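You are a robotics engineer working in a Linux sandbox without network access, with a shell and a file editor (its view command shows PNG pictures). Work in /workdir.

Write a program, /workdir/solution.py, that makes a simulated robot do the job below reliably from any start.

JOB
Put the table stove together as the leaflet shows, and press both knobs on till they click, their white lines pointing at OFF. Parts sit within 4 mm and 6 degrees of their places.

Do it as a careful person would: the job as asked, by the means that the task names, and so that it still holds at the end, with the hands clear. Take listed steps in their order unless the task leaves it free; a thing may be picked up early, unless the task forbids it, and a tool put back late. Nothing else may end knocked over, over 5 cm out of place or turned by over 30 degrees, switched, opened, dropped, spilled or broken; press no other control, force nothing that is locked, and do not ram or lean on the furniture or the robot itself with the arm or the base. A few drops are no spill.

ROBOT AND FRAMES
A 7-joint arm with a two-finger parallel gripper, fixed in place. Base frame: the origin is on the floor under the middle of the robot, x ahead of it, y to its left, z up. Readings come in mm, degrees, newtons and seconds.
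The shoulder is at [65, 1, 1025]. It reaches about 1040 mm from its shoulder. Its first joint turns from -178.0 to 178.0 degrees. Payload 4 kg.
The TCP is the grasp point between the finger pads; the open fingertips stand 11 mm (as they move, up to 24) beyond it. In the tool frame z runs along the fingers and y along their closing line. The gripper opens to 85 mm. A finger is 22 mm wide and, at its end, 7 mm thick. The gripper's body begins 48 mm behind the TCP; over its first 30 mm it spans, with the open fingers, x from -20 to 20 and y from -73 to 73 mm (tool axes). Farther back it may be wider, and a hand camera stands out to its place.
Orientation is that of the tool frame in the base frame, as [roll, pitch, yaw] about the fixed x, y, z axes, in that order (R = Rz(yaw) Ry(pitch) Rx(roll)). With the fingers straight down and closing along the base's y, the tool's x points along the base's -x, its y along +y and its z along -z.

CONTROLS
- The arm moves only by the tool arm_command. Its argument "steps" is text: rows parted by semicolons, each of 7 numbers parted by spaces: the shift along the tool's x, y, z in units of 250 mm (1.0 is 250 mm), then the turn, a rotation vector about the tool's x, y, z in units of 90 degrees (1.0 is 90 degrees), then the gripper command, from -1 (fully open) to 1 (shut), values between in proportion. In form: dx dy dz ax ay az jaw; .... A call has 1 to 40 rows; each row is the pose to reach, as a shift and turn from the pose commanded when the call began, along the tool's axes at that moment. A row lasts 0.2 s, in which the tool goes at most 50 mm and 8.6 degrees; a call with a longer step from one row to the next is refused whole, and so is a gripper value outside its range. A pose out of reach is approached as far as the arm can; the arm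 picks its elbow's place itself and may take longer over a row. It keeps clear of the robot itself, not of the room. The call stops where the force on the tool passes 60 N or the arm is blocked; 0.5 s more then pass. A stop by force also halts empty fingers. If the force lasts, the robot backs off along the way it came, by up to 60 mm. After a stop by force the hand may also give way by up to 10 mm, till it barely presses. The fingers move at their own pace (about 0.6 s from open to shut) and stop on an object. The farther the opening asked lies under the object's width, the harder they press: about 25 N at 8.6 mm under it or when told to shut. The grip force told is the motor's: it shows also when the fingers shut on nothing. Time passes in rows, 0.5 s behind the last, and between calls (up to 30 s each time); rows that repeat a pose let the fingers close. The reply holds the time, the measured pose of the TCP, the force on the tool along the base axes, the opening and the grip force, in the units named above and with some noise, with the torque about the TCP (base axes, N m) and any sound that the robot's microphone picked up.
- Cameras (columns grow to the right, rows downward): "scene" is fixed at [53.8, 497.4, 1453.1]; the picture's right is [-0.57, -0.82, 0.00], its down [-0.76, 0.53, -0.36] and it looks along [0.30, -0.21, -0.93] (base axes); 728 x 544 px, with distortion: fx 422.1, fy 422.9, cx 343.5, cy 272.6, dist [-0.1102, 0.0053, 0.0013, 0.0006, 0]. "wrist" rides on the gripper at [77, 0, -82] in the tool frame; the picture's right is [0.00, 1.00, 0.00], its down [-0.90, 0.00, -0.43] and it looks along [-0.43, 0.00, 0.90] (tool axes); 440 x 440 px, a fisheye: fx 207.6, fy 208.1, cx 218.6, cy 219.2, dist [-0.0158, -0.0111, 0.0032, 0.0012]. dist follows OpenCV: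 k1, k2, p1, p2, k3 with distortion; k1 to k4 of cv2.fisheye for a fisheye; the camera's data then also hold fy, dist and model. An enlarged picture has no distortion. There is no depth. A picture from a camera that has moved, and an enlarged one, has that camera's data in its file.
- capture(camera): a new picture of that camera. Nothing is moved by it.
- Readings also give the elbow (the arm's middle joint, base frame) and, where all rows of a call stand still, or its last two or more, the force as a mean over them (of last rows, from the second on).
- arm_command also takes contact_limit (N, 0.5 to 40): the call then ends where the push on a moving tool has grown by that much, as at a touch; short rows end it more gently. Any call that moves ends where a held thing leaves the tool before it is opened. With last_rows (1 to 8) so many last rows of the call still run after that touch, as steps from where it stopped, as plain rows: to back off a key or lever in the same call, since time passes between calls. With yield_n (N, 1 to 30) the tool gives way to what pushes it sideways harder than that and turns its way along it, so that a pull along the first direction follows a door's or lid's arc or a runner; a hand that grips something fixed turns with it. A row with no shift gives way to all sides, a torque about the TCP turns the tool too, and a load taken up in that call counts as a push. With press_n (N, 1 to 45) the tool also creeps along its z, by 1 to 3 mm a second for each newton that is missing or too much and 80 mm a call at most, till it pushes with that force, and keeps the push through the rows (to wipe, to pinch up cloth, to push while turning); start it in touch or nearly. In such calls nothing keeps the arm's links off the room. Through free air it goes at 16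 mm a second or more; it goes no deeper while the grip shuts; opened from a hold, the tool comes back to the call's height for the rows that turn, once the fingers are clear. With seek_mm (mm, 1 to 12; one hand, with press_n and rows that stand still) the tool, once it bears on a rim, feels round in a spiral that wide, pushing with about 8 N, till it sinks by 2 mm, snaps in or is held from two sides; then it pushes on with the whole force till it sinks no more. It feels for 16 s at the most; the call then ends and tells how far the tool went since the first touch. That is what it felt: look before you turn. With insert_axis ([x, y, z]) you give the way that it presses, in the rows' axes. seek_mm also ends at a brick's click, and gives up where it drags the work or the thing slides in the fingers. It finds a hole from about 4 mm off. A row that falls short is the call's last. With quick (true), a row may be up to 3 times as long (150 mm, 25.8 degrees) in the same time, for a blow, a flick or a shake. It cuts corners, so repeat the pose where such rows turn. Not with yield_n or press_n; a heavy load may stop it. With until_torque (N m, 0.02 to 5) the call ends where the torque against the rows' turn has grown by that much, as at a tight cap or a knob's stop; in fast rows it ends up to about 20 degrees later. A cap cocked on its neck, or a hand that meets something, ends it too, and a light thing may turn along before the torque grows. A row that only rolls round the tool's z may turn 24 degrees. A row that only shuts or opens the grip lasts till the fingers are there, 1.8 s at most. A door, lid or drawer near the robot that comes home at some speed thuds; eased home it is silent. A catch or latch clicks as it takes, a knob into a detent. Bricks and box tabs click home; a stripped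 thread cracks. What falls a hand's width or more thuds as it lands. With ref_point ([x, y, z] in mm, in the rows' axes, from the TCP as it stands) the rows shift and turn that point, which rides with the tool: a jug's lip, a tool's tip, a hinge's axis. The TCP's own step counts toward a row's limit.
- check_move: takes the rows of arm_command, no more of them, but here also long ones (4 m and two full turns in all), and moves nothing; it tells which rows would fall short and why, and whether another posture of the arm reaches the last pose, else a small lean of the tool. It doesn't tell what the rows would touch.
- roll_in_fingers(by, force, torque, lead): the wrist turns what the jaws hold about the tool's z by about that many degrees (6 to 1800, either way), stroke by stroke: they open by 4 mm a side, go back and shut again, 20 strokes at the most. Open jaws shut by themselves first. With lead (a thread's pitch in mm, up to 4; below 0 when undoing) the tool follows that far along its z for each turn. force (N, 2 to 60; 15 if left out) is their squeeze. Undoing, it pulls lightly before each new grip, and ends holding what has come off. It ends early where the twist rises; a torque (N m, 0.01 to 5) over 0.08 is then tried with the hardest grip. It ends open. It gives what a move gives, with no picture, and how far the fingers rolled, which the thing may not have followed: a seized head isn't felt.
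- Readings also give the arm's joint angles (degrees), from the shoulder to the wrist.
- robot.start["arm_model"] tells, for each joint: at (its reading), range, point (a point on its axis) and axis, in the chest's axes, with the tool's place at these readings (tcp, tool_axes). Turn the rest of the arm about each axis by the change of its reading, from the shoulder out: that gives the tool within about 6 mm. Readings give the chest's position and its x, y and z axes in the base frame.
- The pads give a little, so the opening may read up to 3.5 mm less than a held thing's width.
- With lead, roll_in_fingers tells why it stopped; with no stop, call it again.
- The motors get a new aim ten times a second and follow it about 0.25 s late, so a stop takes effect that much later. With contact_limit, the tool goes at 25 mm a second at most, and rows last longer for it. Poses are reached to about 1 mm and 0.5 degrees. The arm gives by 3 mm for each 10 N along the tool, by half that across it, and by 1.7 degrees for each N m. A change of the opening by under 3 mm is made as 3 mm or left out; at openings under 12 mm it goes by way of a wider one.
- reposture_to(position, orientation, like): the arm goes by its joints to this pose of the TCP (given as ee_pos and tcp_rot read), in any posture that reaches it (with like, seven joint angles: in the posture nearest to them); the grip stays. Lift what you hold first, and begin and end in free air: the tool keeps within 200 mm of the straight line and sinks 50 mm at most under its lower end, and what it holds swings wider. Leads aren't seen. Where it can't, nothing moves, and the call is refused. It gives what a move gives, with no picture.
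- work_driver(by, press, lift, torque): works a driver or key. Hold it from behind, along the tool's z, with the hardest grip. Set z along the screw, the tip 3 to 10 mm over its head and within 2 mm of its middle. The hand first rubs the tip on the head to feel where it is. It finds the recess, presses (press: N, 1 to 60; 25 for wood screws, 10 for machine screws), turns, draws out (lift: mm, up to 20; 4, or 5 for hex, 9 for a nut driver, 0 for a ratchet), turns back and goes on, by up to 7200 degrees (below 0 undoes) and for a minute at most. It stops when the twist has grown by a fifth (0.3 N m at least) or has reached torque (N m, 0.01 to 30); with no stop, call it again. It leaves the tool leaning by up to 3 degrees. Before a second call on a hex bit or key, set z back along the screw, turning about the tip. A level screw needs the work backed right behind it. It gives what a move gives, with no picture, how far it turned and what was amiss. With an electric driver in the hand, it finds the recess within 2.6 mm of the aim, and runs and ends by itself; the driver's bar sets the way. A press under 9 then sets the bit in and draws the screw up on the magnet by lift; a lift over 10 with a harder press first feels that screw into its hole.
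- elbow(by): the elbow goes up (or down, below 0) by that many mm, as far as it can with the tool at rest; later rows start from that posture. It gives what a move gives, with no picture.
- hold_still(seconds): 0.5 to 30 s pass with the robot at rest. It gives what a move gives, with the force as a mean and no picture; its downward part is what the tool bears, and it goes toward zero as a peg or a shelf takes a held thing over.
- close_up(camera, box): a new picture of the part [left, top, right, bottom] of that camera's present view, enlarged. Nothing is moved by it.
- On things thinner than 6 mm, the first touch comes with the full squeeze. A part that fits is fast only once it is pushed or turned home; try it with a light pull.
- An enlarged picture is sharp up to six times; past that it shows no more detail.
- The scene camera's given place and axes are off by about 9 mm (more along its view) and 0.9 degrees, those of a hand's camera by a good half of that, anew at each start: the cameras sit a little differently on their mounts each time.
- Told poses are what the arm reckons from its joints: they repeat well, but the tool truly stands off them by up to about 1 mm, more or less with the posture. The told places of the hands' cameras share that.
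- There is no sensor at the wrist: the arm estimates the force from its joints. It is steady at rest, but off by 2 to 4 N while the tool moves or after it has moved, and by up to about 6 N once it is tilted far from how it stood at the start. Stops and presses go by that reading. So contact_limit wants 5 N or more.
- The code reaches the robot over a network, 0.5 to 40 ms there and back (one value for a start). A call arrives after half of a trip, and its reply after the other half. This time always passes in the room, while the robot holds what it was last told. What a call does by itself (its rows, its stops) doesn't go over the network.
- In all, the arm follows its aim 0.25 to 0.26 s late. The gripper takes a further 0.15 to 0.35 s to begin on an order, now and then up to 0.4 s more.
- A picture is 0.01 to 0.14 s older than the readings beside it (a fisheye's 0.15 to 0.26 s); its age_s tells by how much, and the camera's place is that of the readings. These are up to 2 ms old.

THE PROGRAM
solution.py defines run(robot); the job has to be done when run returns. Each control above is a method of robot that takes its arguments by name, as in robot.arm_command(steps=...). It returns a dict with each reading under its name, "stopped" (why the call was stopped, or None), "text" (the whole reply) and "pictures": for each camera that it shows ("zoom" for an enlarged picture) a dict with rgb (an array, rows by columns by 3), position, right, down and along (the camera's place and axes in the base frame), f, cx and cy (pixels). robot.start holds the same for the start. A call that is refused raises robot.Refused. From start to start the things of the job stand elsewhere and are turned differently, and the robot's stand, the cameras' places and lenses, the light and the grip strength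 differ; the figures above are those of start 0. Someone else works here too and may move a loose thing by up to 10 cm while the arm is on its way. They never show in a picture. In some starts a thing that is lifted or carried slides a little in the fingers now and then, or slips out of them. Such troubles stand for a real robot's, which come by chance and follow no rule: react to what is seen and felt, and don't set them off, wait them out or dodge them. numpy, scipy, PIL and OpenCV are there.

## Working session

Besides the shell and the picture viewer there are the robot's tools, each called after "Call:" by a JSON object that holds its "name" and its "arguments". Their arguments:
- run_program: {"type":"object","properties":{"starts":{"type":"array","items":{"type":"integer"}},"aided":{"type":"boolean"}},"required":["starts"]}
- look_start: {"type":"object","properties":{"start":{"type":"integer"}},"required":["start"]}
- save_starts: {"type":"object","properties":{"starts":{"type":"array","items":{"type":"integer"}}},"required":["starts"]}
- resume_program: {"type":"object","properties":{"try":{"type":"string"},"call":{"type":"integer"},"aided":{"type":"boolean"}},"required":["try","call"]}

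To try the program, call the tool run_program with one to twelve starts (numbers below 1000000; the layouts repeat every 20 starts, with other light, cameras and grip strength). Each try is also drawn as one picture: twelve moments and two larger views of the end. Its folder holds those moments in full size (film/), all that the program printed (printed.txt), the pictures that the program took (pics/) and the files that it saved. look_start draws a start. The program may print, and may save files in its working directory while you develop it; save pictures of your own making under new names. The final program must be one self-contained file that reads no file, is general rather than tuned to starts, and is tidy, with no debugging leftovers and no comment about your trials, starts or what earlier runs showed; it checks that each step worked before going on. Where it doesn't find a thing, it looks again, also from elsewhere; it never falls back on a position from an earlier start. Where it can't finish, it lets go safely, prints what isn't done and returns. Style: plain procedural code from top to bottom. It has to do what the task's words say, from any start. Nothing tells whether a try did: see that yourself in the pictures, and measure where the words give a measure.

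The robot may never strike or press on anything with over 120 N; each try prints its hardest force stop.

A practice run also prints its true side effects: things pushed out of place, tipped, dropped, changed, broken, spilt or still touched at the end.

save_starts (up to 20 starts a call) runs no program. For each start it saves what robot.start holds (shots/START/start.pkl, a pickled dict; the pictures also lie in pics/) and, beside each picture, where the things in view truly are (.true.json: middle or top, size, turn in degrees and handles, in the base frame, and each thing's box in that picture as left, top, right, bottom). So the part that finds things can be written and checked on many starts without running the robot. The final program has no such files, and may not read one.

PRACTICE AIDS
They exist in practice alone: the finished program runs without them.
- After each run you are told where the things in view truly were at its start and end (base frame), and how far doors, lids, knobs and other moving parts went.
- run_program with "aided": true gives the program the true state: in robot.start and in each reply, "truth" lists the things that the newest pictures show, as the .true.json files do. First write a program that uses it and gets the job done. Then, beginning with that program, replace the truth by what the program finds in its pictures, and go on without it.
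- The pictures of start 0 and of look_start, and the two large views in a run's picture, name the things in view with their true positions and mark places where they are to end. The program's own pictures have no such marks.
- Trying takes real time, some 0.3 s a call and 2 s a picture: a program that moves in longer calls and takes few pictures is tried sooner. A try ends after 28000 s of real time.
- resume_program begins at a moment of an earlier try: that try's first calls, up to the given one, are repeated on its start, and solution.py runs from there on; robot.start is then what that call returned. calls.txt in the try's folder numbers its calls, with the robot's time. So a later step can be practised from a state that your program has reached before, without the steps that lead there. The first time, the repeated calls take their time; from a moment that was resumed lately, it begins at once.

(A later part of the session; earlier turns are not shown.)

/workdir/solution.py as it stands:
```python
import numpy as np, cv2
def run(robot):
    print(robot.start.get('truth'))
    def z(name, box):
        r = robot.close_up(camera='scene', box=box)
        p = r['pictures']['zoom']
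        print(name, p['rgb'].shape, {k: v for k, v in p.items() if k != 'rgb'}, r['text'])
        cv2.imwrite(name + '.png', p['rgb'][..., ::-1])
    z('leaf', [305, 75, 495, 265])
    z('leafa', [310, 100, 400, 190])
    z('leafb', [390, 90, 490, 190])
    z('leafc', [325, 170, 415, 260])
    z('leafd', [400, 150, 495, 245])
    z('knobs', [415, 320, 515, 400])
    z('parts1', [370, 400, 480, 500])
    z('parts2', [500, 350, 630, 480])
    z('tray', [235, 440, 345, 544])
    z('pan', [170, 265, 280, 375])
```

```bash
cd /workdir; ls -R runs/003_start4; head -c 3000 runs/003_start4/printed.txt; cat runs/003_start4/calls.txt
```

```text
runs/003_start4:
calls.txt
film
film.png
knobs.png
leaf.png
leafa.png
leafb.png
leafc.png
leafd.png
pan.png
parts1.png
parts2.png
pics
printed.txt
solution.py
tray.png

runs/003_start4/film:
00_0s.png
01_0s.png
02_0s.png
03_0s.png
04_0s.png
05_0s.png
06_0s.png
07_0s.png
08_0s.png
09_0s.png
10_0s.png
11_0s.png

runs/003_start4/pics:
000_scene.json
000_scene.png
000_wrist.json
000_wrist.png
001_zoom.json
001_zoom.png
002_zoom.json
002_zoom.png
003_zoom.json
003_zoom.png
004_zoom.json
004_zoom.png
005_zoom.json
005_zoom.png
006_zoom.json
006_zoom.png
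007_zoom.json
007_zoom.png
008_zoom.json
008_zoom.png
009_zoom.json
009_zoom.png
010_zoom.json
010_zoom.png
[{'name': 'table stove', 'centre': [444.0, 446.0, 782.0], 'size': [542.0, 270.0, 84.0], 'yaw': -46.0, 'tilt': 0, 'foot_top_z': [740.0, 824.0]}, {'name': 'drip tray', 'centre': [51.0, 601.0, 746.0], 'size': [140.0, 140.0, 12.0], 'yaw': 122.0, 'tilt': 0, 'foot_top_z': [740.0, 752.0]}, {'name': 'large burner cup', 'centre': [153.0, 458.0, 756.0], 'size': [59.0, 59.0, 32.0], 'yaw': 62.0, 'tilt': 0, 'foot_top_z': [740.0, 772.0]}, {'name': 'large burner head', 'centre': [243.0, 357.0, 749.0], 'size': [59.0, 59.0, 19.0], 'yaw': -69.0, 'tilt': 0, 'foot_top_z': [740.0, 759.0]}, {'name': 'pan support', 'centre': [304.0, 848.0, 772.0], 'size': [158.0, 158.0, 64.0], 'yaw': -39.0, 'tilt': 0, 'foot_top_z': [740.0, 804.0]}, {'name': 'drip tray', 'centre': [635.0, -26.0, 746.0], 'size': [140.0, 140.0, 12.0], 'yaw': -27.0, 'tilt': 0, 'foot_top_z': [740.0, 752.0]}, {'name': 'small burner cup', 'centre': [440.0, 99.0, 756.0], 'size': [47.0, 47.0, 32.0], 'yaw': 87.0, 'tilt': 0, 'foot_top_z': [740.0, 772.0]}, {'name': 'small burner head', 'centre': [368.0, 157.0, 749.0], 'size': [47.0, 47.0, 19.0], 'yaw': -31.0, 'tilt': 0, 'foot_top_z': [740.0, 759.0]}, {'name': 'pan support', 'centre': [755.0, 168.0, 772.0], 'size': [158.0, 158.0, 64.0], 'yaw': -30.0, 'tilt': 0, 'foot_top_z': [740.0, 804.0]}, {'name': 'simmer cap', 'centre': [189.0, 306.0, 749.0], 'size': [28.0, 28.0, 19.0], 'yaw': -48.0, 'tilt': 0, 'foot_top_z': [740.0, 759.0]}, {'name': 'stove knob', 'centre': [236.0, 243.0, 753.0], 'size': [40.0, 40.0, 26.0], 'yaw': 110.0, 'tilt': 0, 'foot_top_z': [740.0, 766.0]}, {'name': 'stove knob', 'centre': [320.0, 219.0, 753.0], 'size': [40.0, 40.0, 26.0], 'yaw': -50.0, 'tilt': 0, 'foot_top_z':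 [740.0, 766.0]}]
leaf (543, 728, 3) {'position': array([  56.6,  502.4, 1454.3]), 'right': array([ 0.3426, -0.9395,  0.    ]), 'down': array([-0.7839, -0.2858, -0.5512]), 'along': array([ 0.5179,  0.1888, -0.8344]), 'f': 1042.0, 'cx': 202.1, 'cy': 563.1, 'age_s': 0.107} 2.71 times; it has an f, cx and cy of its own
leafa (543, 728, 3) {'position': array([  56.6,  502.4, 1454.3]), 'right': array([ 0.3426, -0.9395,  0.    ]), 'down': array([-0.7839, -0.2858, -0.5512]), 'along': array([ 0.5179,  0.1888, -0.8344]), 'f': 2218.4, 'cx': 296.0, 'cy': 1020.9, 'age_s': 0.07} 5.77 times; it has an f, cx and cy of its own
leafb (543, 728, 3) {'position': array([  56.6,  502.4, 1454.3]), 'right': array([ 0.3426, -0.9395,  0.    ]), 'down': array([-0.7839, -0.2858, -0.5512]), 'along': array([ 0.5179,  0.1888, -0.8344]), 'f': 1937.2, 'cx': -139.5, 'cy': 960.9, 'age_s': 0.11} 5.03 times; it has an f, cx and cy of its own
leafc (543, 728, 3) {'position': array([  56.6,  502.4, 1454.3]), 'right': array([ 0.3426, -0.9395,  0.    ]), 'down': array([-0.7839, -0.2858, -0.5512]), 'along': array([ 0.5179,  0.1888, -0.8344]), 'f': 2293.0, 'cx': 204.2, 'cy': 617.8, 'age_s': 0.083} 5.96 times; it has an f, cx and cy of its own
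leafd (543, 728, 3) {'position': array([  56.6,  502.4, 1454.3]), 'right': array([ 1 0.0 s close_up
2 0.1 s close_up
3 0.1 s close_up
4 0.1 s close_up
5 0.2 s close_up
6 0.2 s close_up
7 0.2 s close_up
8 0.3 s close_up
9 0.3 s close_up
10 0.3 s close_up
```

View /workdir/runs/003_start4/leaf.png

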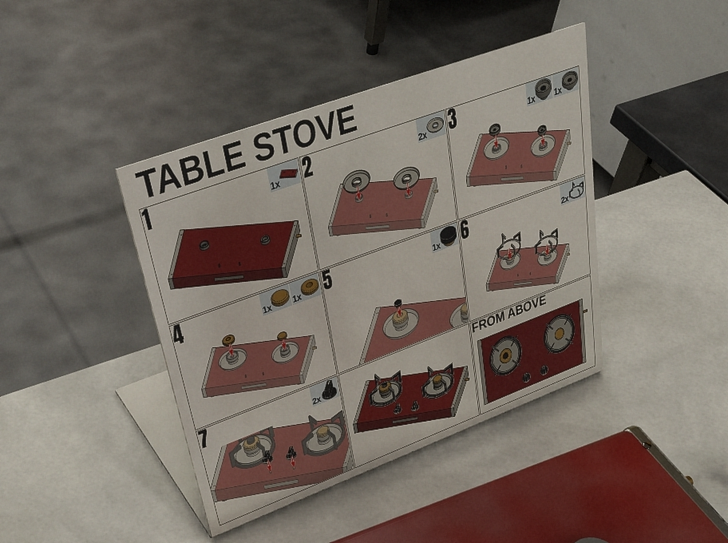

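```bash
cd /workdir; cat > mont.py <<'EOF'
import sys,cv2,numpy as np
def mont(files,out,cols=2,w=None,label=True):
    ims=[cv2.imread(f) if isinstance(f,str) else f for f in files]
    if w: ims=[cv2.resize(i,(w,int(i.shape[0]*w/i.shape[1])),interpolation=cv2.INTER_AREA if w<i.shape[1] else cv2.INTER_CUBIC) for i in ims]
    H=max(i.shape[0] for i in ims);W=max(i.shape[1] for i in ims)
    rows=(len(ims)+cols-1)//cols
    M=np.zeros((H*rows,W*cols,3),np.uint8)
    for k,i in enumerate(ims):
        i=i.copy()
        if label and isinstance(files[k],str): cv2.putText(i,files[k].split('/')[-1][:-4],(3,15),0,0.5,(0,255,255),1)
        M[k//cols*H:k//cols*H+i.shape[0],k%cols*W:k%cols*W+i.shape[1]]=i
    cv2.imwrite(out,M)
if __name__=='__main__':
    mont(sys.argv[4:],sys.argv[1],int(sys.argv[2]),int(sys.argv[3]) or None)
EOF
cd runs/003_start4; python3 ../../mont.py ../../v/a.png 2 0 leafa.png leafb.png leafc.png leafd.png;  python3 ../../mont.py ../../v/b.png 3 640 knobs.png parts1.png parts2.png tray.png pan.png
```

```text
(no output)
```

View /workdir/v/a.png

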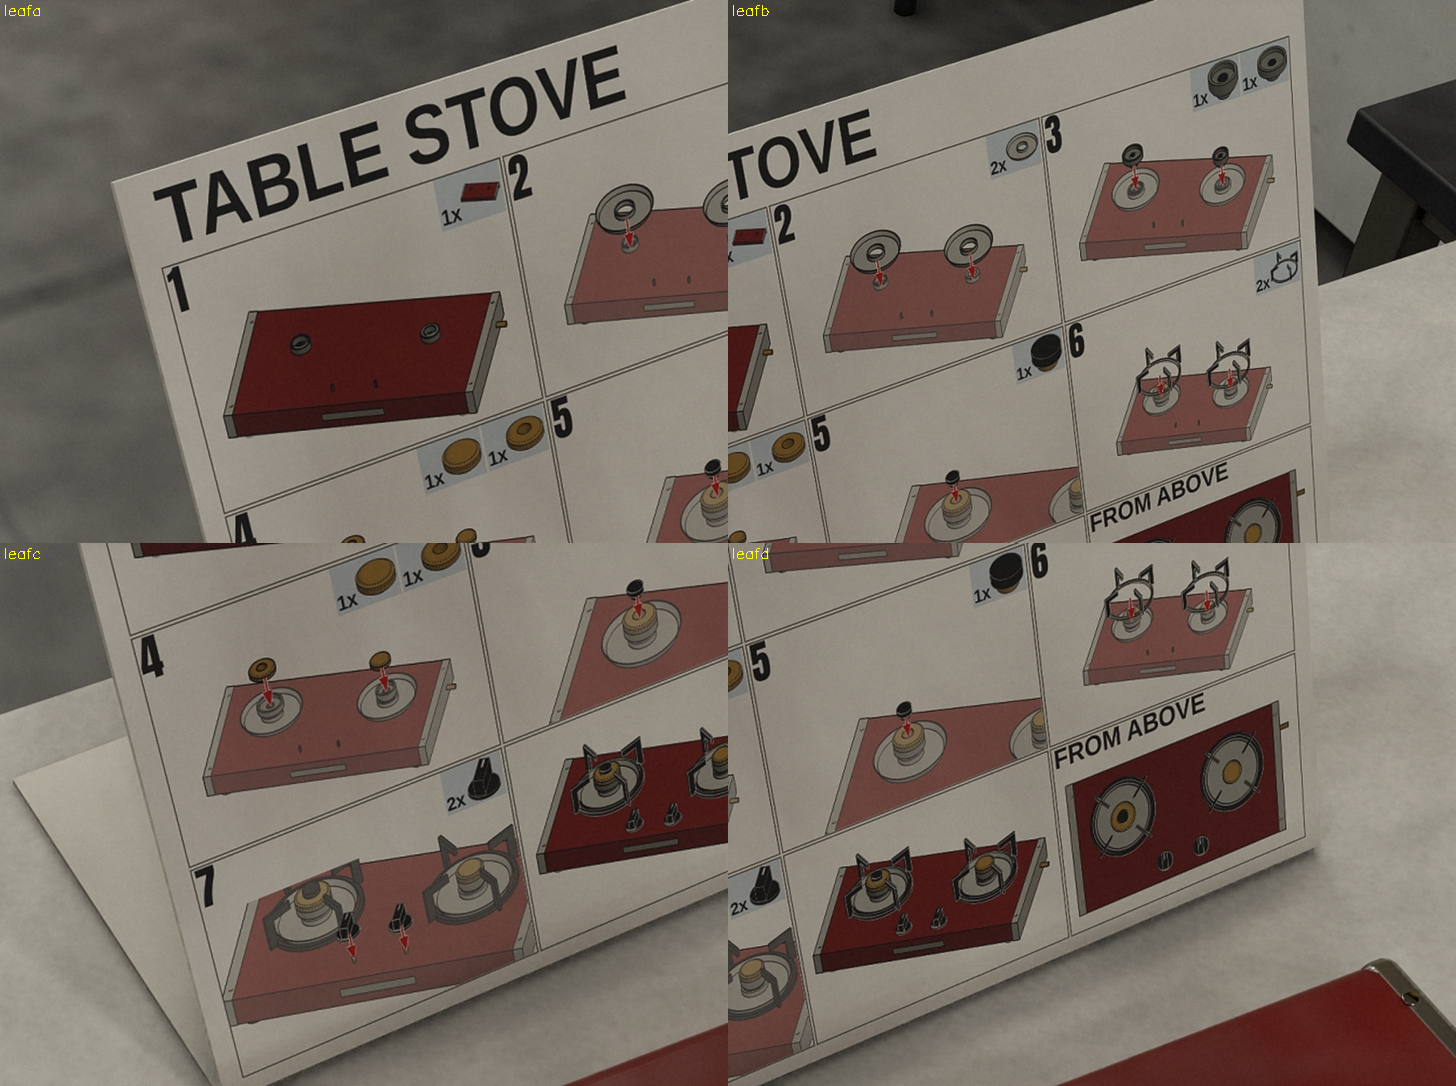

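View /workdir/v/b.png

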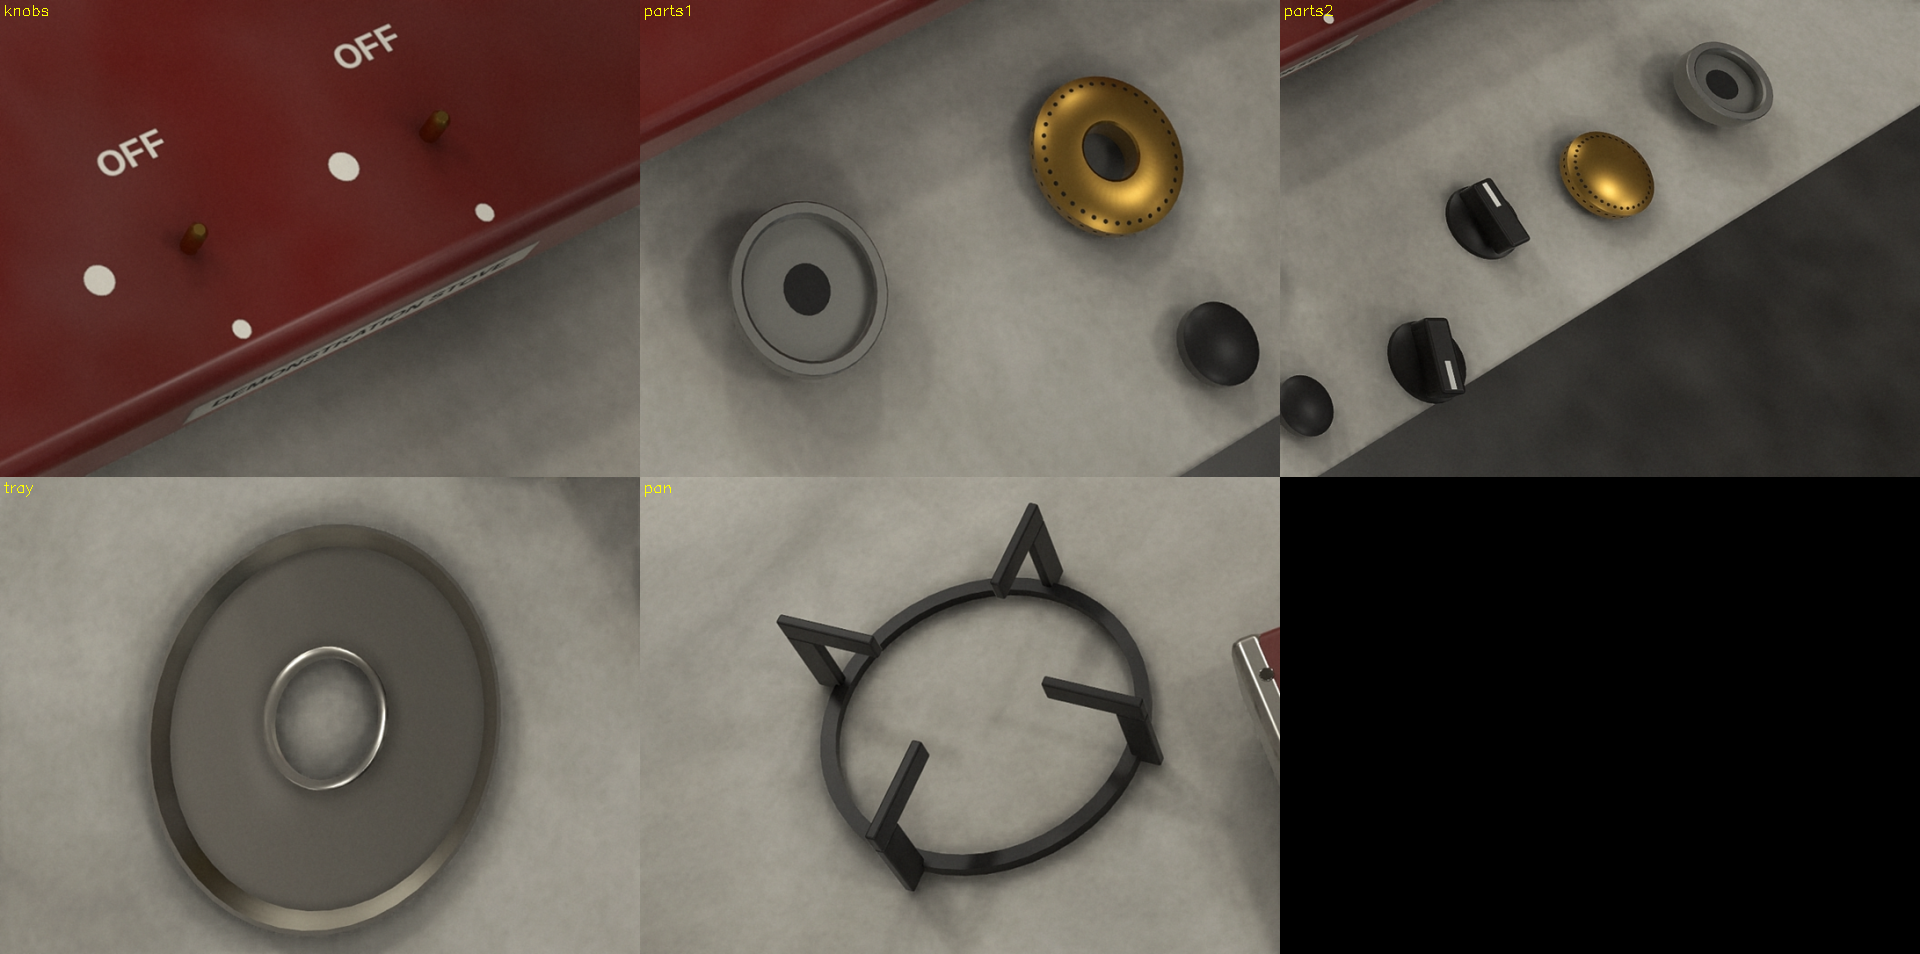

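```bash
cd /workdir; cat > devlib.py <<'EOF'
import numpy as np, cv2, pickle, time
from scipy.spatial.transform import Rotation as Rot
S = {}
def note(r):
    if 'ee_pos' in r:
        S['p'] = np.array(r['ee_pos'], float); S['R'] = Rot.from_euler('xyz', r['tcp_rot'], degrees=True).as_matrix(); S['r'] = r
    return r
def init(robot):
    S['robot'] = robot; S['jaw'] = -1; note(robot.start)
    S['pc'] = S['p'].copy(); S['Rc'] = S['R'].copy()
def toolR(head, tilt=0):
    """head: azimuth of tool x; tilt: fingers lean towards head"""
    h, t = np.radians(head), np.radians(tilt)
    u = np.array([np.cos(h), np.sin(h), 0]); z = u*np.sin(t) + np.array([0, 0, -np.cos(t)])
    x = u*np.cos(t) + np.array([0, 0, np.sin(t)])
    return np.column_stack([x, np.cross(z, x), z])
def jaw_of(gap): return float(np.clip(1 - 2*gap/85., -1, 1))
def go(p, R=None, jaw=None, step=45, hold=0, **kw):
    p0, R0 = S['pc'], S['Rc']
    R = R0 if R is None else R
    if jaw is not None: S['jaw'] = jaw
    d = R0.T @ (np.array(p, float) - p0); rv = Rot.from_matrix(R0.T @ R).as_rotvec(degrees=True)
    n = int(max(1, np.ceil(np.linalg.norm(d)/step), np.ceil(np.linalg.norm(rv)/8)))
    rows = [np.r_[d*k/n/250, rv*k/n/90, S['jaw']] for k in list(range(1, n+1)) + [n]*hold]
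    r = note(S['robot'].arm_command(steps='; '.join(' '.join('%.6f' % v for v in row) for row in rows), **kw))
    if r['stopped'] or np.linalg.norm(S['p']-p) > 4:
        print('STOP', r['stopped'], np.round(p,1), S['p']); S['pc'], S['Rc'] = S['p'].copy(), S['R'].copy()
    else: S['pc'], S['Rc'] = np.array(p, float), R
    return r
def proj(c, P):
    P = np.atleast_2d(P) - c['position']
    x, y, z = P @ c['right'], P @ c['down'], P @ c['along']
    if c.get('model') == 'fisheye':
        r = np.hypot(x, y) + 1e-9; t = np.arctan2(r, z); k = c['dist']
        td = t*(1 + k[0]*t**2 + k[1]*t**4 + k[2]*t**6 + k[3]*t**8)
        return np.c_[c['cx'] + c['f']*td*x/r, c['cy'] + c['fy']*td*y/r]
    x, y = x/z, y/z
    if c.get('model') == 'radial':
        k1, k2, p1, p2, k3 = c['dist']; r2 = x*x + y*y; g = 1 + k1*r2 + k2*r2*r2 + k3*r2**3
        x, y = x*g + 2*p1*x*y + p2*(r2 + 2*x*x), y*g + p1*(r2 + 2*y*y) + 2*p2*x*y
    return np.c_[c['cx'] + c['f']*x, c['cy'] + c.get('fy', c['f'])*y]
CAM = np.array([77., 0, -82]); CA = np.array([-0.4312, 0, 0.9022]); CD = np.array([-0.9022, 0, -0.4312])
def wcam():
    w = dict(S['robot'].start['pictures']['wrist']) if 'w0' not in S else dict(S['w0'])
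    w.update(position=S['p'] + S['R'] @ CAM, right=S['R'][:, 1], down=S['R'] @ CD, along=S['R'] @ CA)
    return w
def keep(name, p):
    p = dict(p); p['tp'] = S['p']; p['tR'] = S['R']
    cv2.imwrite(name + '.png', p['rgb'][..., ::-1]); q = dict(p); q.pop('rgb'); pickle.dump(q, open(name + '.pkl', 'wb'))
def zoom(name, P, rad):
    w = wcam(); u = proj(w, P)[0]; h = max(36, w['f']*rad/np.linalg.norm(P - w['position']))
    r = S['robot'].close_up(camera='wrist', box=[int(u[0]-h), int(u[1]-h), int(u[0]+h), int(u[1]+h)])
    keep(name, r['pictures']['zoom']); return r
def view(P, dist, head, tilt):
    R = toolR(head, tilt); return np.array(P) - dist*(R @ CA) - R @ CAM, R
def az(P): return np.degrees(np.arctan2(P[1], P[0]-60))
def thing(name, k=0, r=None):
    return [t for t in (r or S['robot'].start)['truth'] if t['name'] == name][k]
EOF
cat > ex.py <<'EOF'
def run(robot):
    init(robot)
    st = thing('table stove'); c = np.array(st['centre']); a = np.radians(st['yaw'])
    ex = np.array([np.cos(a), np.sin(a), 0]); ey = np.array([-np.sin(a), np.cos(a), 0])
    t0=time.time()
    r = go([300, 300, 1050], toolR(50, 0)); print(r['text'], list(r['pictures']), time.time()-t0)
    r = go([400, 400, 1050], toolR(45, 25)); print(r['text'], time.time()-t0)
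    keep('top', robot.capture(camera='wrist')['pictures']['wrist'])
    L = c + ey*230 + [0, 0, 80]
    r = go([380, 390, 1000], toolR(45, 65)); print(r['text'])
    r = go([420, 430, 1000], toolR(45, 80)); print(r['text'])
    keep('leaf', robot.capture(camera='wrist')['pictures']['wrist'])
    r = zoom('leafz', L, 200); print(r['text'], {k: v for k, v in r['pictures']['zoom'].items() if k != 'rgb'})
    zoom('leafz1', L + ex*100 - [0, 0, 60], 60)
    zoom('leafz2', L + ex*0 - [0, 0, 60], 60)
    r = go([400, 400, 1050], toolR(45, 25))
    for nm, P in [('spin', c - ey*90 + [0, 0, 25]), ('tubeL', c - ex*145 + ey*25 + [0, 0, 35]), ('tubeR', c + ex*145 + ey*25 + [0, 0, 35])]:
        for k, tilt in enumerate([25, -10]):
            p, R = view(P, 190, 45, tilt); r = go(p, R); print(nm, p, r['text'])
            zoom(nm + str(k), P, 80 if nm == 'spin' else 35)
    go([300, 300, 1000], toolR(45, 0))
    for nm in ['large burner cup', 'large burner head', 'simmer cap', 'stove knob', 'small burner head', 'small burner cup', 'drip tray']:
        P = np.array(thing(nm)['centre'])
        p, R = view(P, 200, az(P), 25); go(p + [0, 0, 60], R); r = go(p, R)
        zoom(nm.replace(' ', '_'), P, 85 if 'tray' in nm else 40)
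        print(nm, r['text'])
        go(p + [0, 0, 60], R)
EOF
cat devlib.py ex.py > solution.py
```

```text
(no output)
```

Call:
{"name": "run_program", "arguments": {"starts": [4], "aided": true}}

```text
start 4: the program ran to its end; ended at 55 s after 51 calls; force stops 0; side effects: none; picture: runs/004_start4/film.png
truly, at the start (base frame, mm): table stove middle [444.0, 446.0, 782.0], turned -46.0 degrees; drip tray middle [51.0, 601.0, 746.0], turned 122.0 degrees; large burner cup middle [153.0, 458.0, 756.0], turned 62.0 degrees; large burner head middle [243.0, 357.0, 749.0], turned -69.0 degrees; pan support middle [304.0, 848.0, 772.0], turned -39.0 degrees; drip tray middle [635.0, -26.0, 746.0], turned -27.0 degrees; small burner cup middle [440.0, 99.0, 756.0], turned 87.0 degrees; small burner head middle [368.0, 157.0, 749.0], turned -31.0 degrees; pan support middle [755.0, 168.0, 772.0], turned -30.0 degrees; simmer cap middle [189.0, 306.0, 749.0], turned -48.0 degrees; stove knob middle [236.0, 243.0, 753.0], turned 110.0 degrees; stove knob middle [320.0, 219.0, 753.0], turned -50.0 degrees
truly, at the end (base frame, mm): table stove middle [444.0, 446.0, 782.0], turned -46.0 degrees; drip tray middle [51.0, 601.0, 746.0], turned 122.0 degrees; large burner cup middle [153.0, 458.0, 756.0], turned 62.0 degrees; large burner head middle [243.0, 357.0, 749.0], turned -69.0 degrees; pan support middle [304.0, 848.0, 772.0], turned -39.0 degrees; drip tray middle [635.0, -26.0, 746.0], turned -27.0 degrees; small burner cup middle [440.0, 99.0, 756.0], turned 87.0 degrees; small burner head middle [368.0, 157.0, 749.0], turned -31.0 degrees; pan support middle [755.0, 168.0, 772.0], turned -30.0 degrees; stove knob middle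 [236.0, 243.0, 753.0], turned 110.0 degrees; stove knob middle [320.0, 219.0, 753.0], turned -50.0 degrees
int 4 at its end (1 is at the shoulder); short by 32.0 mm and 0.0 degrees)
joints allow a turn about the tool's z of: [170.0, -260.0]
chest position: [-0.3, 0.0, 1024.7]
chest axes: [[1.0, 0.0, 0.0], [0.0, 1.0, 0.0], [0.0, 0.0, 1.0]]
STOP None [216.5 216.1 906.1] [177.  277.  903.6]
STOP None [216.5 216.1 846.1] [178.3 275.7 902.5]
stove knob t: 40.1
ee_pos: [178.3, 275.7, 902.5]
tcp_rot: [179.8, -24.3, 66.8]
ft_force: [-0.6, -0.3, 0.8]
moment: [-0.16, 0.11, -0.17]
finger_gap: 85.3
grip_force: 0.1
joint angles: [-11.2, 14.3, -87.8, 144.9, 62.0, 19.7, -63.5]
elbow: [154.0, -30.0, 1433.9]
out of reach, approached as far as the arm can: row 1 (row 1: joint 4 at its end (1 is at the shoulder); short by 29.0 mm and 4.0 degrees)
joints allow a turn about the tool's z of: [170.0, -260.0]
chest position: [-0.2, 0.0, 1024.7]
chest axes: [[1.0, 0.0, -0.0001], [0.0, 1.0, 0.0], [0.0001, 0.0, 1.0]]
STOP None [216.5 216.1 906.1] [181.7 271.7 903.7]
STOP None [338.4 141.9 902.1] [197.9 260.  905.3]
STOP None [338.4 141.9 842.1] [205.6 255.6 903.7]
small burner head t: 42.2
ee_pos: [205.6, 255.6, 903.7]
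tcp_rot: [179.7, -23.6, 60.3]
ft_force: [-1.4, 0.6, -0.1]
moment: [-0.23, 0.15, -0.07]
finger_gap: 85.3
grip_force: 0.0
joint angles: [-21.3, 13.6, -90.9, 144.9, 57.2, 19.7, -58.5]
elbow: [142.0, -45.0, 1434.9]
out of reach, approached as far as the arm can: row 1 (row 1: joint 4 at its end (1 is at the shoulder); short by 30.0 mm and 5.0 degrees)
joints allow a turn about the tool's z of: [180.0, -260.0]
chest position: [-0.3, 0.0, 1024.7]
chest axes: [[1.0, 0.0, 0.0], [0.0, 1.0, 0.0], [0.0, 0.0, 1.0]]
STOP None [338.4 141.9 902.1] [223.9 241.1 904.4]
small burner cup t: 46.5
ee_pos: [407.4, 91.2, 848.7]
tcp_rot: [179.9, -24.7, 14.8]
ft_force: [1.1, -1.4, 1.0]
moment: [0.11, 0.43, 0.34]
finger_gap: 85.3
grip_force: 0.1
joint angles: [-24.8, 26.4, -50.8, 142.0, 104.5, 22.4, -104.1]
elbow: [222.0, -84.2, 1404.0]
joints allow a turn about the tool's z of: [70.0, -350.0]
chest position: [-0.3, 0.0, 1024.7]
chest axes: [[1.0, 0.0, 0.0], [0.0, 1.0, 0.0], [0.0, 0.0, 1.0]]
drip tray t: 53.0
ee_pos: [52.1, 567.4, 839.0]
tcp_rot: [-179.8, -24.7, 90.6]
ft_force: [2.0, 0.7, 0.7]
moment: [-0.33, 0.47, 0.26]
finger_gap: 85.3
grip_force: 0.1
joint angles: [55.5, 51.3, -58.1, 105.1, 80.3, 41.6, -65.0]
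elbow: [250.9, 263.0, 1292.0]
joints allow a turn about the tool's z of: [210.0, -240.0]
chest position: [-0.3, 0.0, 1024.7]
chest axes: [[1.0, 0.0, 0.0], [0.0, 1.0, 0.0], [0.0, 0.0, 1.0]]
```

```bash
cd /workdir; grep -v -e chest -e moment -e finger_gap -e grip_force runs/004_start4/printed.txt | head -90; cd runs/004_start4; python3 ../../mont.py ../../v/a.png 4 440 top.png leaf.png leafz.png leafz1.png leafz2.png spin0.png spin1.png tubeL0.png tubeL1.png tubeR0.png tubeR1.png drip_tray.png
```

```text
t: 4.0
ee_pos: [300.1, 299.4, 1050.4]
tcp_rot: [179.9, 0.1, 49.7]
ft_force: [-0.3, 0.2, -0.5]
joint angles: [28.4, 13.0, -28.6, 92.6, 6.5, 76.1, -8.3]
elbow: [144.0, 37.9, 1435.1]
joints allow a turn about the tool's z of: [170.0, -240.0]
t: 5.3
ee_pos: [399.9, 400.0, 1050.0]
tcp_rot: [-179.9, -24.8, 45.0]
ft_force: [0.2, -0.8, -0.3]
joint angles: [31.0, 15.4, -25.7, 94.9, 14.2, 47.3, -16.8]
elbow: [157.1, 51.0, 1431.1]
joints allow a turn about the tool's z of: [170.0, -230.0]
t: 10.1
ee_pos: [379.9, 389.6, 1001.1]
tcp_rot: [-179.6, -65.0, 44.6]
ft_force: [2.0, -3.5, -0.5]
joint angles: [4.9, 60.3, -93.6, 142.1, 131.7, 88.8, -112.8]
elbow: [422.0, 18.9, 1239.0]
joints allow a turn about the tool's z of: [80.0, -360.0]
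t: 11.2
ee_pos: [420.9, 430.0, 999.9]
tcp_rot: [-179.8, -80.1, 44.8]
ft_force: [1.6, -4.8, -1.0]
joint angles: [10.5, 67.6, -74.1, 140.4, 162.7, 96.0, -118.9]
elbow: [441.9, 60.9, 1190.9]
joints allow a turn about the tool's z of: [110.0, -360.0]
1.70 times; it has an f, cx and cy of its own {'position': array([ 372.1,  381.9, 1089.8]), 'right': array([ 0.7066, -0.7076, -0.0019]), 'down': array([-0.4111, -0.4085, -0.8149]), 'along': array([ 0.5758,  0.5766, -0.5795]), 'f': 352.7, 'cx': 209.6, 'cy': 224.3, 'age_s': 0.182}
spin [355.69621943 359.91754811 890.1228925 ] t: 15.2
ee_pos: [355.1, 359.9, 890.2]
tcp_rot: [-180.0, -25.2, 45.1]
ft_force: [0.5, -0.6, -0.2]
joint angles: [2.6, 59.2, -90.6, 121.1, 88.7, 70.3, -83.0]
elbow: [418.0, 4.9, 1246.0]
joints allow a turn about the tool's z of: [90.0, -250.0]
spin [393.6705408  397.89186949 894.20380144] t: 16.7
ee_pos: [393.4, 398.0, 894.4]
tcp_rot: [-179.7, 10.0, 45.0]
ft_force: [-1.6, 0.8, 0.8]
joint angles: [19.6, 68.5, -83.6, 70.4, 60.5, 98.4, -44.7]
elbow: [430.1, 119.7, 1185.0]
joints allow a turn about the tool's z of: [210.0, -220.0]
tubeL [337.69483275 544.10753177 900.1228925 ] t: 18.2
ee_pos: [338.2, 544.1, 900.0]
tcp_rot: [179.9, -24.7, 45.0]
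ft_force: [-0.3, -0.8, -0.4]
joint angles: [29.9, 61.8, -79.5, 90.9, 85.9, 73.3, -76.4]
elbow: [384.0, 175.0, 1229.1]
joints allow a turn about the tool's z of: [100.0, -250.0]
tubeL [375.66915412 582.08185314 904.20380144] t: 20.7
ee_pos: [375.3, 580.9, 904.0]
tcp_rot: [-179.8, 9.8, 45.1]
ft_force: [-0.2, 1.1, 2.2]
joint angles: [60.2, 76.3, -73.2, 1.6, 69.5, 112.6, -17.7]
elbow: [270.9, 347.9, 1131.1]
joints allow a turn about the tool's z of: [150.0, -190.0]
tubeR [539.14576018 335.49898967 900.1228925 ] t: 23.6
ee_pos: [539.1, 335.1, 899.8]
tcp_rot: [179.8, -25.1, 44.9]
ft_force: [0.3, 0.0, 0.0]
joint angles: [-8.9, 64.4, -86.1, 97.9, 83.2, 65.1, -46.8]
elbow: [430.0, -69.2, 1212.2]
joints allow a turn about the tool's z of: [130.0, -220.0]
tubeR [577.12008156 373.47331104 904.20380144] t: 25.6
ee_pos: [577.2, 373.5, 904.5]
tcp_rot: [179.9, 10.0, 44.9]
ft_force: [-0.9, 1.6, 1.1]
joint angles: [26.3, 72.7, -73.6, 25.8, 66.9, 108.6, -6.6]
elbow: [423.1, 168.1, 1155.8]
joints allow a turn about the tool's z of: [170.0, -180.0]
large burner cup t: 30.5
ee_pos: [145.9, 425.8, 849.5]
tcp_rot: [179.9, -25.0, 78.5]
ft_force: [0.2, -0.4, 1.5]
joint angles: [29.4, 54.8, -80.4, 129.1, 94.3, 56.9, -85.6]
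elbow: [361.0, 158.3, 1273.0]
joints allow a turn about the tool's z of: [90.0, -260.0]
large burner head t: 33.5
ee_pos: [228.0, 327.4, 841.4]
tcp_rot: [-179.9, -25.0, 63.0]
ft_force: [1.3, 0.0, 1.1]
joint angles: [11.1, 52.6, -82.7, 141.1, 98.8, 56.9, -96.9]
elbow: [386.1, 53.1, 1286.0]
joints allow a turn about the tool's z of: [80.0, -350.0]
STOP None [176.1 275.4 842.1] [177.  277.  903.6]
simmer cap t: 37.8
ee_pos: [177.0, 277.0, 903.6]
tcp_rot: [-179.9, -24.6, 67.1]
ft_force: [-0.6, -0.9, 0.1]
```

View /workdir/v/a.png

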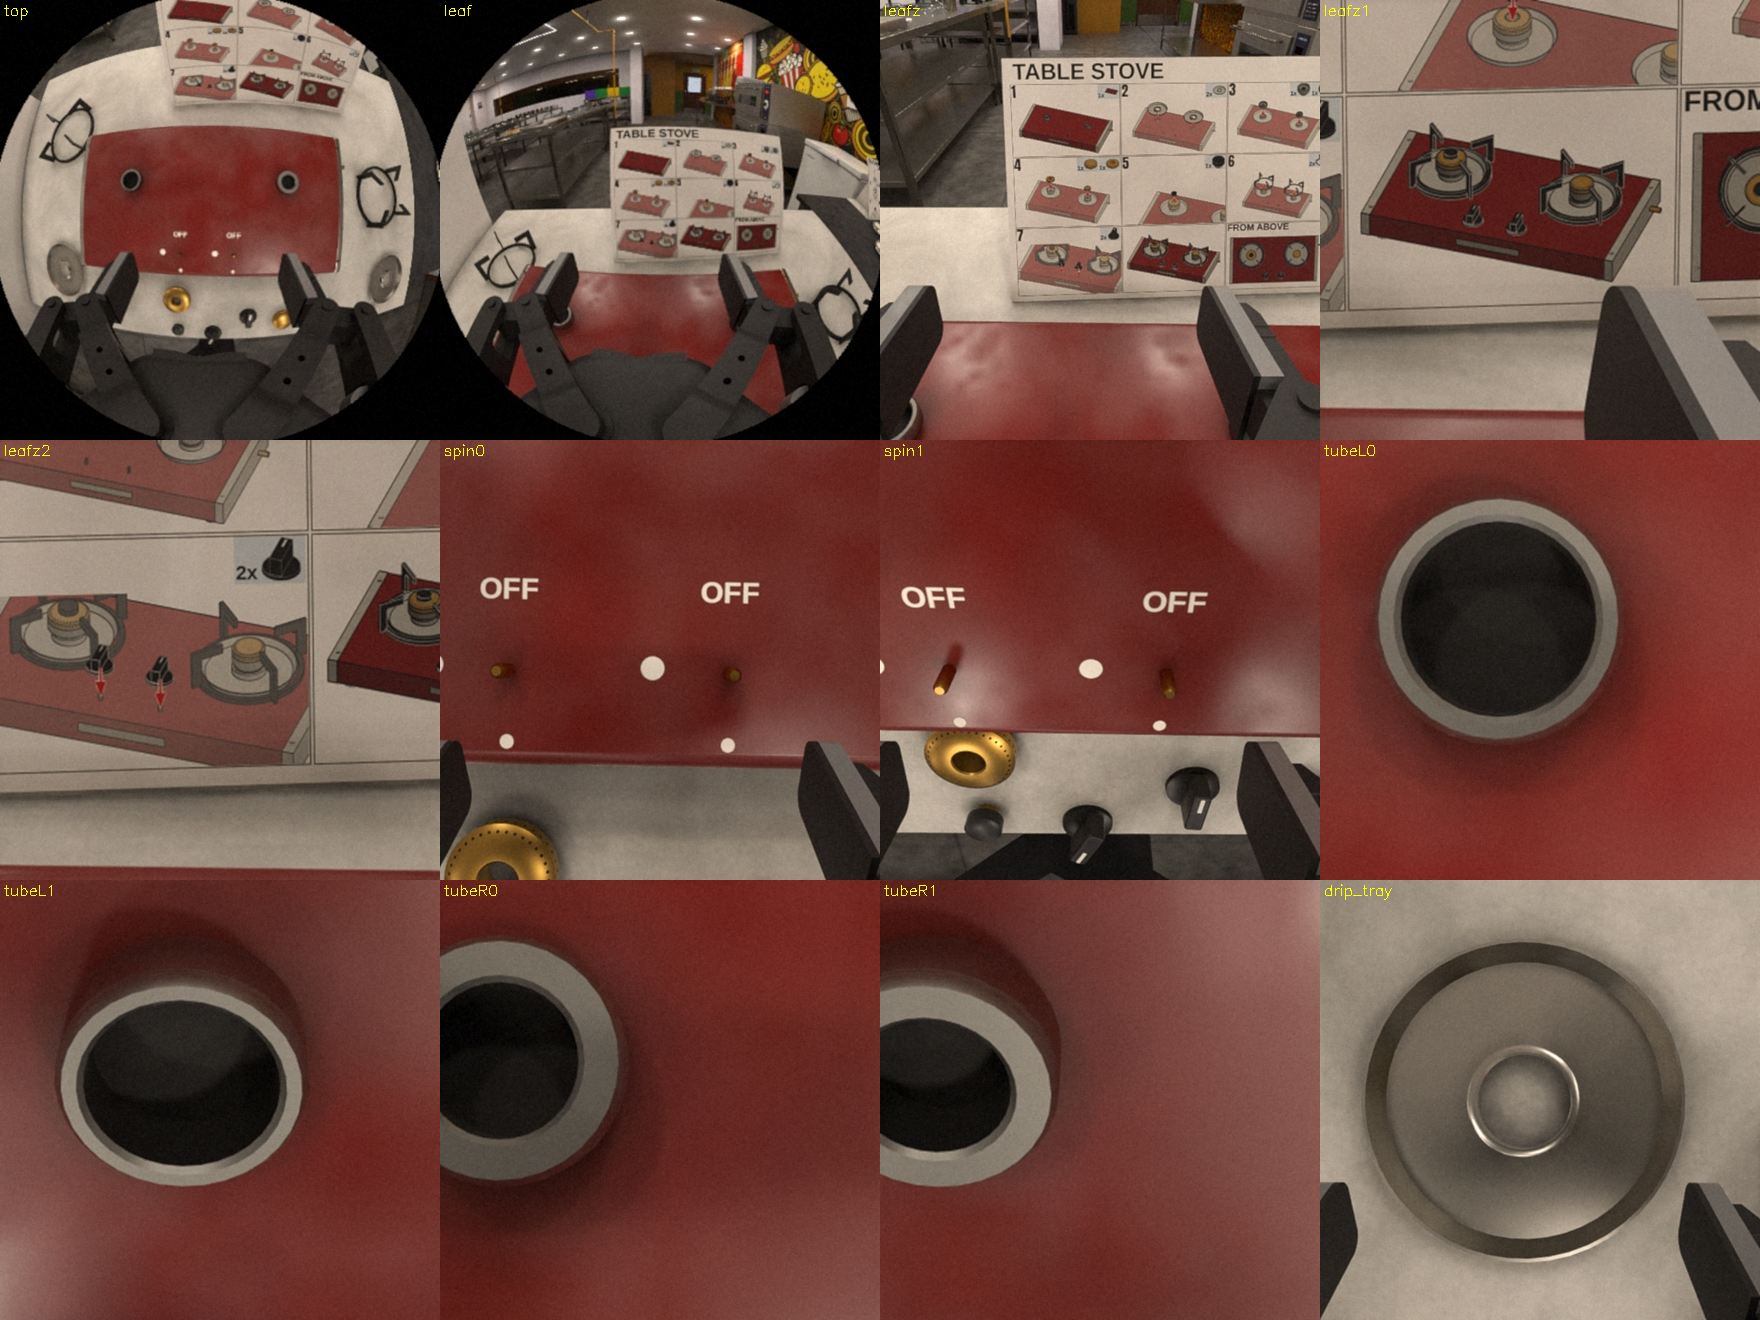

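```bash
cd /workdir; python3 -c "
import pickle,numpy as np
np.set_printoptions(precision=4,suppress=True)
for n in ['top','leafz1','spin0','stove_knob','simmer_cap']:
    q=pickle.load(open(f'runs/004_start4/{n}.pkl','rb'))
    R=q['tR'];print(n,R.T@(q['position']-q['tp']),R.T@q['right'],R.T@q['down'],R.T@q['along'],q['f'],q['cx'],q['cy'],q['age_s'])
"
cat > ex.py <<'EOF'
def run(robot):
    init(robot)
    st = thing('table stove'); c = np.array(st['centre']); a = np.radians(st['yaw'])
    ex = np.array([np.cos(a), np.sin(a), 0]); ey = np.array([-np.sin(a), np.cos(a), 0])
    c = c - ex*11
    go([300, 300, 1050], toolR(50, 0))
    P = c - ey*100 + [0, 0, 25] - ex*5
    k = 0
    for head, tilt, d in [(45, 25, 190), (45, 0, 190), (45, -15, 190), (45, 45, 200), (45, 25, 300), (135, 25, 190), (135, 0, 190), (180, 10, 200), (90, 0, 190), (0, 0, 190), (-45, 25, 190), (-45, 0, 190), (-90, 10, 200), (0, 10, 300)]:
        p, R = view(P, d, head, tilt); r = go(p, R, hold=2); print(k, p, r['ee_pos'], r['joint angles'])
        zoom('dots%d' % k, P, 85)
        zoom('sl%d' % k, c - ey*95 - ex*42 + [0, 0, 32], 10)
        zoom('sr%d' % k, c - ey*95 + ex*42 + [0, 0, 32], 10)
        if k in (0,1,4,5,6,10,11,13):
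            zoom('tl%d' % k, c - ex*140 + ey*25 + [0, 0, 35], 35)
            zoom('tr%d' % k, c + ex*140 + ey*25 + [0, 0, 35], 35)
        k += 1
    for nm, P in [('TL', c - ex*140 + ey*25 + [0, 0, 35]), ('TR', c + ex*140 + ey*25 + [0, 0, 35])]:
        for k, (head, tilt) in enumerate([(45, 25), (45, 0), (100, 10), (-10, 10)]):
            p, R = view(P, 190, head, tilt); r = go(p, R, hold=2)
            zoom(nm + str(k), P, 35)
    go([300, 300, 1000], toolR(45, 0))
    for nm in ['pan support', 'drip tray', 'large burner cup', 'large burner head', 'simmer cap', 'stove knob', 'small burner head', 'small burner cup']:
        P = np.array(thing(nm)['centre'])
        for k, (dh, tilt) in enumerate([(0, 0), (0, -25), (70, -25)] if nm != 'pan support' else [(0, 40), (0, 25), (-20, 50)]):
            p, R = view(P, 210 if nm != 'pan support' else 260, az(P) + dh, tilt)
            if nm=='pan support': p = p - np.array([np.cos(np.radians(az(P))), np.sin(np.radians(az(P))), 0])*60
            go([p[0], p[1], 950], R); r = go(p, R, hold=2)
            zoom(nm.replace(' ', '_') + str(k), P, 85 if 'tray' in nm else 110 if 'pan' in nm else 40)
            go([p[0], p[1], 950], R)
EOF
cat devlib.py ex.py > solution.py
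```

```text
top [ 75.8061  -0.0723 -81.9617] [0.0001 1.     0.0017] [-0.9023  0.0009 -0.4311] [-0.4311 -0.0015  0.9023] 207.6 218.6 219.2 0.178
leafz1 [ 76.7808  -0.5454 -82.9547] [-0.0013  1.     -0.0003] [-0.9025 -0.0012 -0.4307] [-0.4308 -0.0002  0.9024] 1135.3 -79.4 88.2 0.168
spin0 [ 75.9927  -0.153  -81.9426] [-0.0009  1.      0.0006] [-0.9022 -0.0006 -0.4313] [-0.4313 -0.0009  0.9022] 454.1 220.1 221.9 0.174
stove_knob [ 76.3219  -0.4246 -81.7358] [-0.0017  1.      0.0002] [-0.9022 -0.0015 -0.4315] [-0.4315 -0.001   0.9022] 1122.2 -78.4 40.8 0.18
simmer_cap [ 76.2555  -0.523  -81.6681] [-0.0009  1.      0.0023] [-0.9026  0.0003 -0.4303] [-0.4303 -0.0025  0.9027] 1240.7 223.4 221.0 0.178
```

Call:
{"name": "run_program", "arguments": {"starts": [4], "aided": true}}

```text
start 4: the program ran to its end; ended at 175 s after 186 calls; force stops 0; side effects: none; picture: runs/005_start4/film.png
truly, at the start (base frame, mm): table stove middle [444.0, 446.0, 782.0], turned -46.0 degrees; drip tray middle [51.0, 601.0, 746.0], turned 122.0 degrees; large burner cup middle [153.0, 458.0, 756.0], turned 62.0 degrees; large burner head middle [243.0, 357.0, 749.0], turned -69.0 degrees; pan support middle [304.0, 848.0, 772.0], turned -39.0 degrees; drip tray middle [635.0, -26.0, 746.0], turned -27.0 degrees; small burner cup middle [440.0, 99.0, 756.0], turned 87.0 degrees; small burner head middle [368.0, 157.0, 749.0], turned -31.0 degrees; pan support middle [755.0, 168.0, 772.0], turned -30.0 degrees; simmer cap middle [189.0, 306.0, 749.0], turned -48.0 degrees; stove knob middle [236.0, 243.0, 753.0], turned 110.0 degrees; stove knob middle [320.0, 219.0, 753.0], turned -50.0 degrees
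truly, at the end (base frame, mm): table stove middle [444.0, 446.0, 782.0], turned -46.0 degrees; drip tray middle [51.0, 601.0, 746.0], turned 122.0 degrees; large burner cup middle [153.0, 458.0, 756.0], turned 62.0 degrees; large burner head middle [243.0, 357.0, 749.0], turned -69.0 degrees; pan support middle [304.0, 848.0, 772.0], turned -39.0 degrees; drip tray middle [635.0, -26.0, 746.0], turned -27.0 degrees; small burner cup middle [440.0, 99.0, 756.0], turned 87.0 degrees; small burner head middle [368.0, 157.0, 749.0], turned -31.0 degrees; pan support middle [755.0, 168.0, 772.0], turned -30.0 degrees; simmer cap middle [189.0, 306.0, 749.0], turned -48.0 degrees; stove knob middle [236.0, 243.0, 753.0], turned 110.0 degrees; stove knob middle [320.0, 219.0, 753.0], turned -50.0 degrees
0 [337.38828749 364.48040122 890.1228925 ] [337.8, 364.6, 890.2] [46.4, 20.0, -11.5, 123.2, 35.5, 15.3, -44.0]
1 [364.43610826 391.52822198 896.418     ] [364.0, 391.3, 896.4] [37.0, 35.8, -24.2, 88.9, 16.3, 58.6, -20.7]
2 [380.68200241 407.77411613 892.09569528] [380.8, 407.5, 892.0] [43.4, 48.2, -15.8, 65.2, 9.2, 82.7, -13.0]
STOP None [316.4 343.4 883.1] [320.  347.  883.7]
3 [316.35148604 343.44359976 883.1412582 ] [320.0, 347.0, 883.7] [90.4, 23.5, 39.1, 144.8, 12.3, -25.0, -27.4]
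4 [ 338.1282814   365.22039513 1000.11231929] [337.8, 364.7, 1000.8] [66.3, 7.6, 12.1, 113.5, 4.6, 34.0, -13.0]
5 [384.51468458 364.48040122 890.1228925 ] [384.5, 364.8, 890.2] [12.4, 41.3, -34.0, 90.8, -4.1, 55.3, 97.8]
6 [357.46686382 391.52822198 896.418     ] [357.6, 391.9, 896.9] [39.9, 34.8, -20.3, 89.6, 13.5, 58.0, 70.8]
7 [368.94578901 388.04359976 905.54898437] [368.8, 388.0, 906.2] [27.0, 42.2, -35.9, 80.5, 16.0, 69.5, 117.2]
8 [360.95148604 392.97159976 896.418     ] [361.5, 393.5, 897.5] [46.8, 33.6, -8.7, 89.4, 5.7, 57.1, 32.9]
9 [365.87948604 388.04359976 896.418     ] [365.8, 387.9, 896.8] [61.1, 33.1, 15.0, 90.7, -9.9, 57.0, -43.2]
10 [337.38828749 411.6067983  890.1228925 ] [337.1, 412.1, 890.9] [91.1, 44.3, 37.7, 84.0, -1.1, 65.2, -105.2]
11 [364.43610826 384.55897754 896.418     ] [364.5, 384.6, 897.0] [68.4, 34.0, 26.5, 91.6, -17.0, 58.2, -81.5]
12 [360.95148604 396.03790273 905.54898437] [361.0, 396.1, 906.1] [78.9, 42.7, 41.6, 80.1, -20.4, 73.6, -126.9]
13 [ 379.75555479  388.04359976 1001.88604927] [379.5, 387.9, 1002.7] [69.6, 24.5, 21.5, 85.5, -1.4, 64.8, -50.0]
STOP None [ 50.1 658.7 950. ] [ 50.1 635.4 950.2]
STOP None [ 50.1 658.7 837.7] [ 50.  635.3 946.7]
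STOP None [ 50.1 658.7 950. ] [ 49.9 635.3 946.5]
STOP None [ -3.5 619.9 950. ] [ 48.9 635.1 946.3]
STOP stopped in row 3: the arm was blocked (hand on something outside); the commanded pose is now the measured one [ -3.5 619.9 950. ] [  1.1 610.5 842.6]
```

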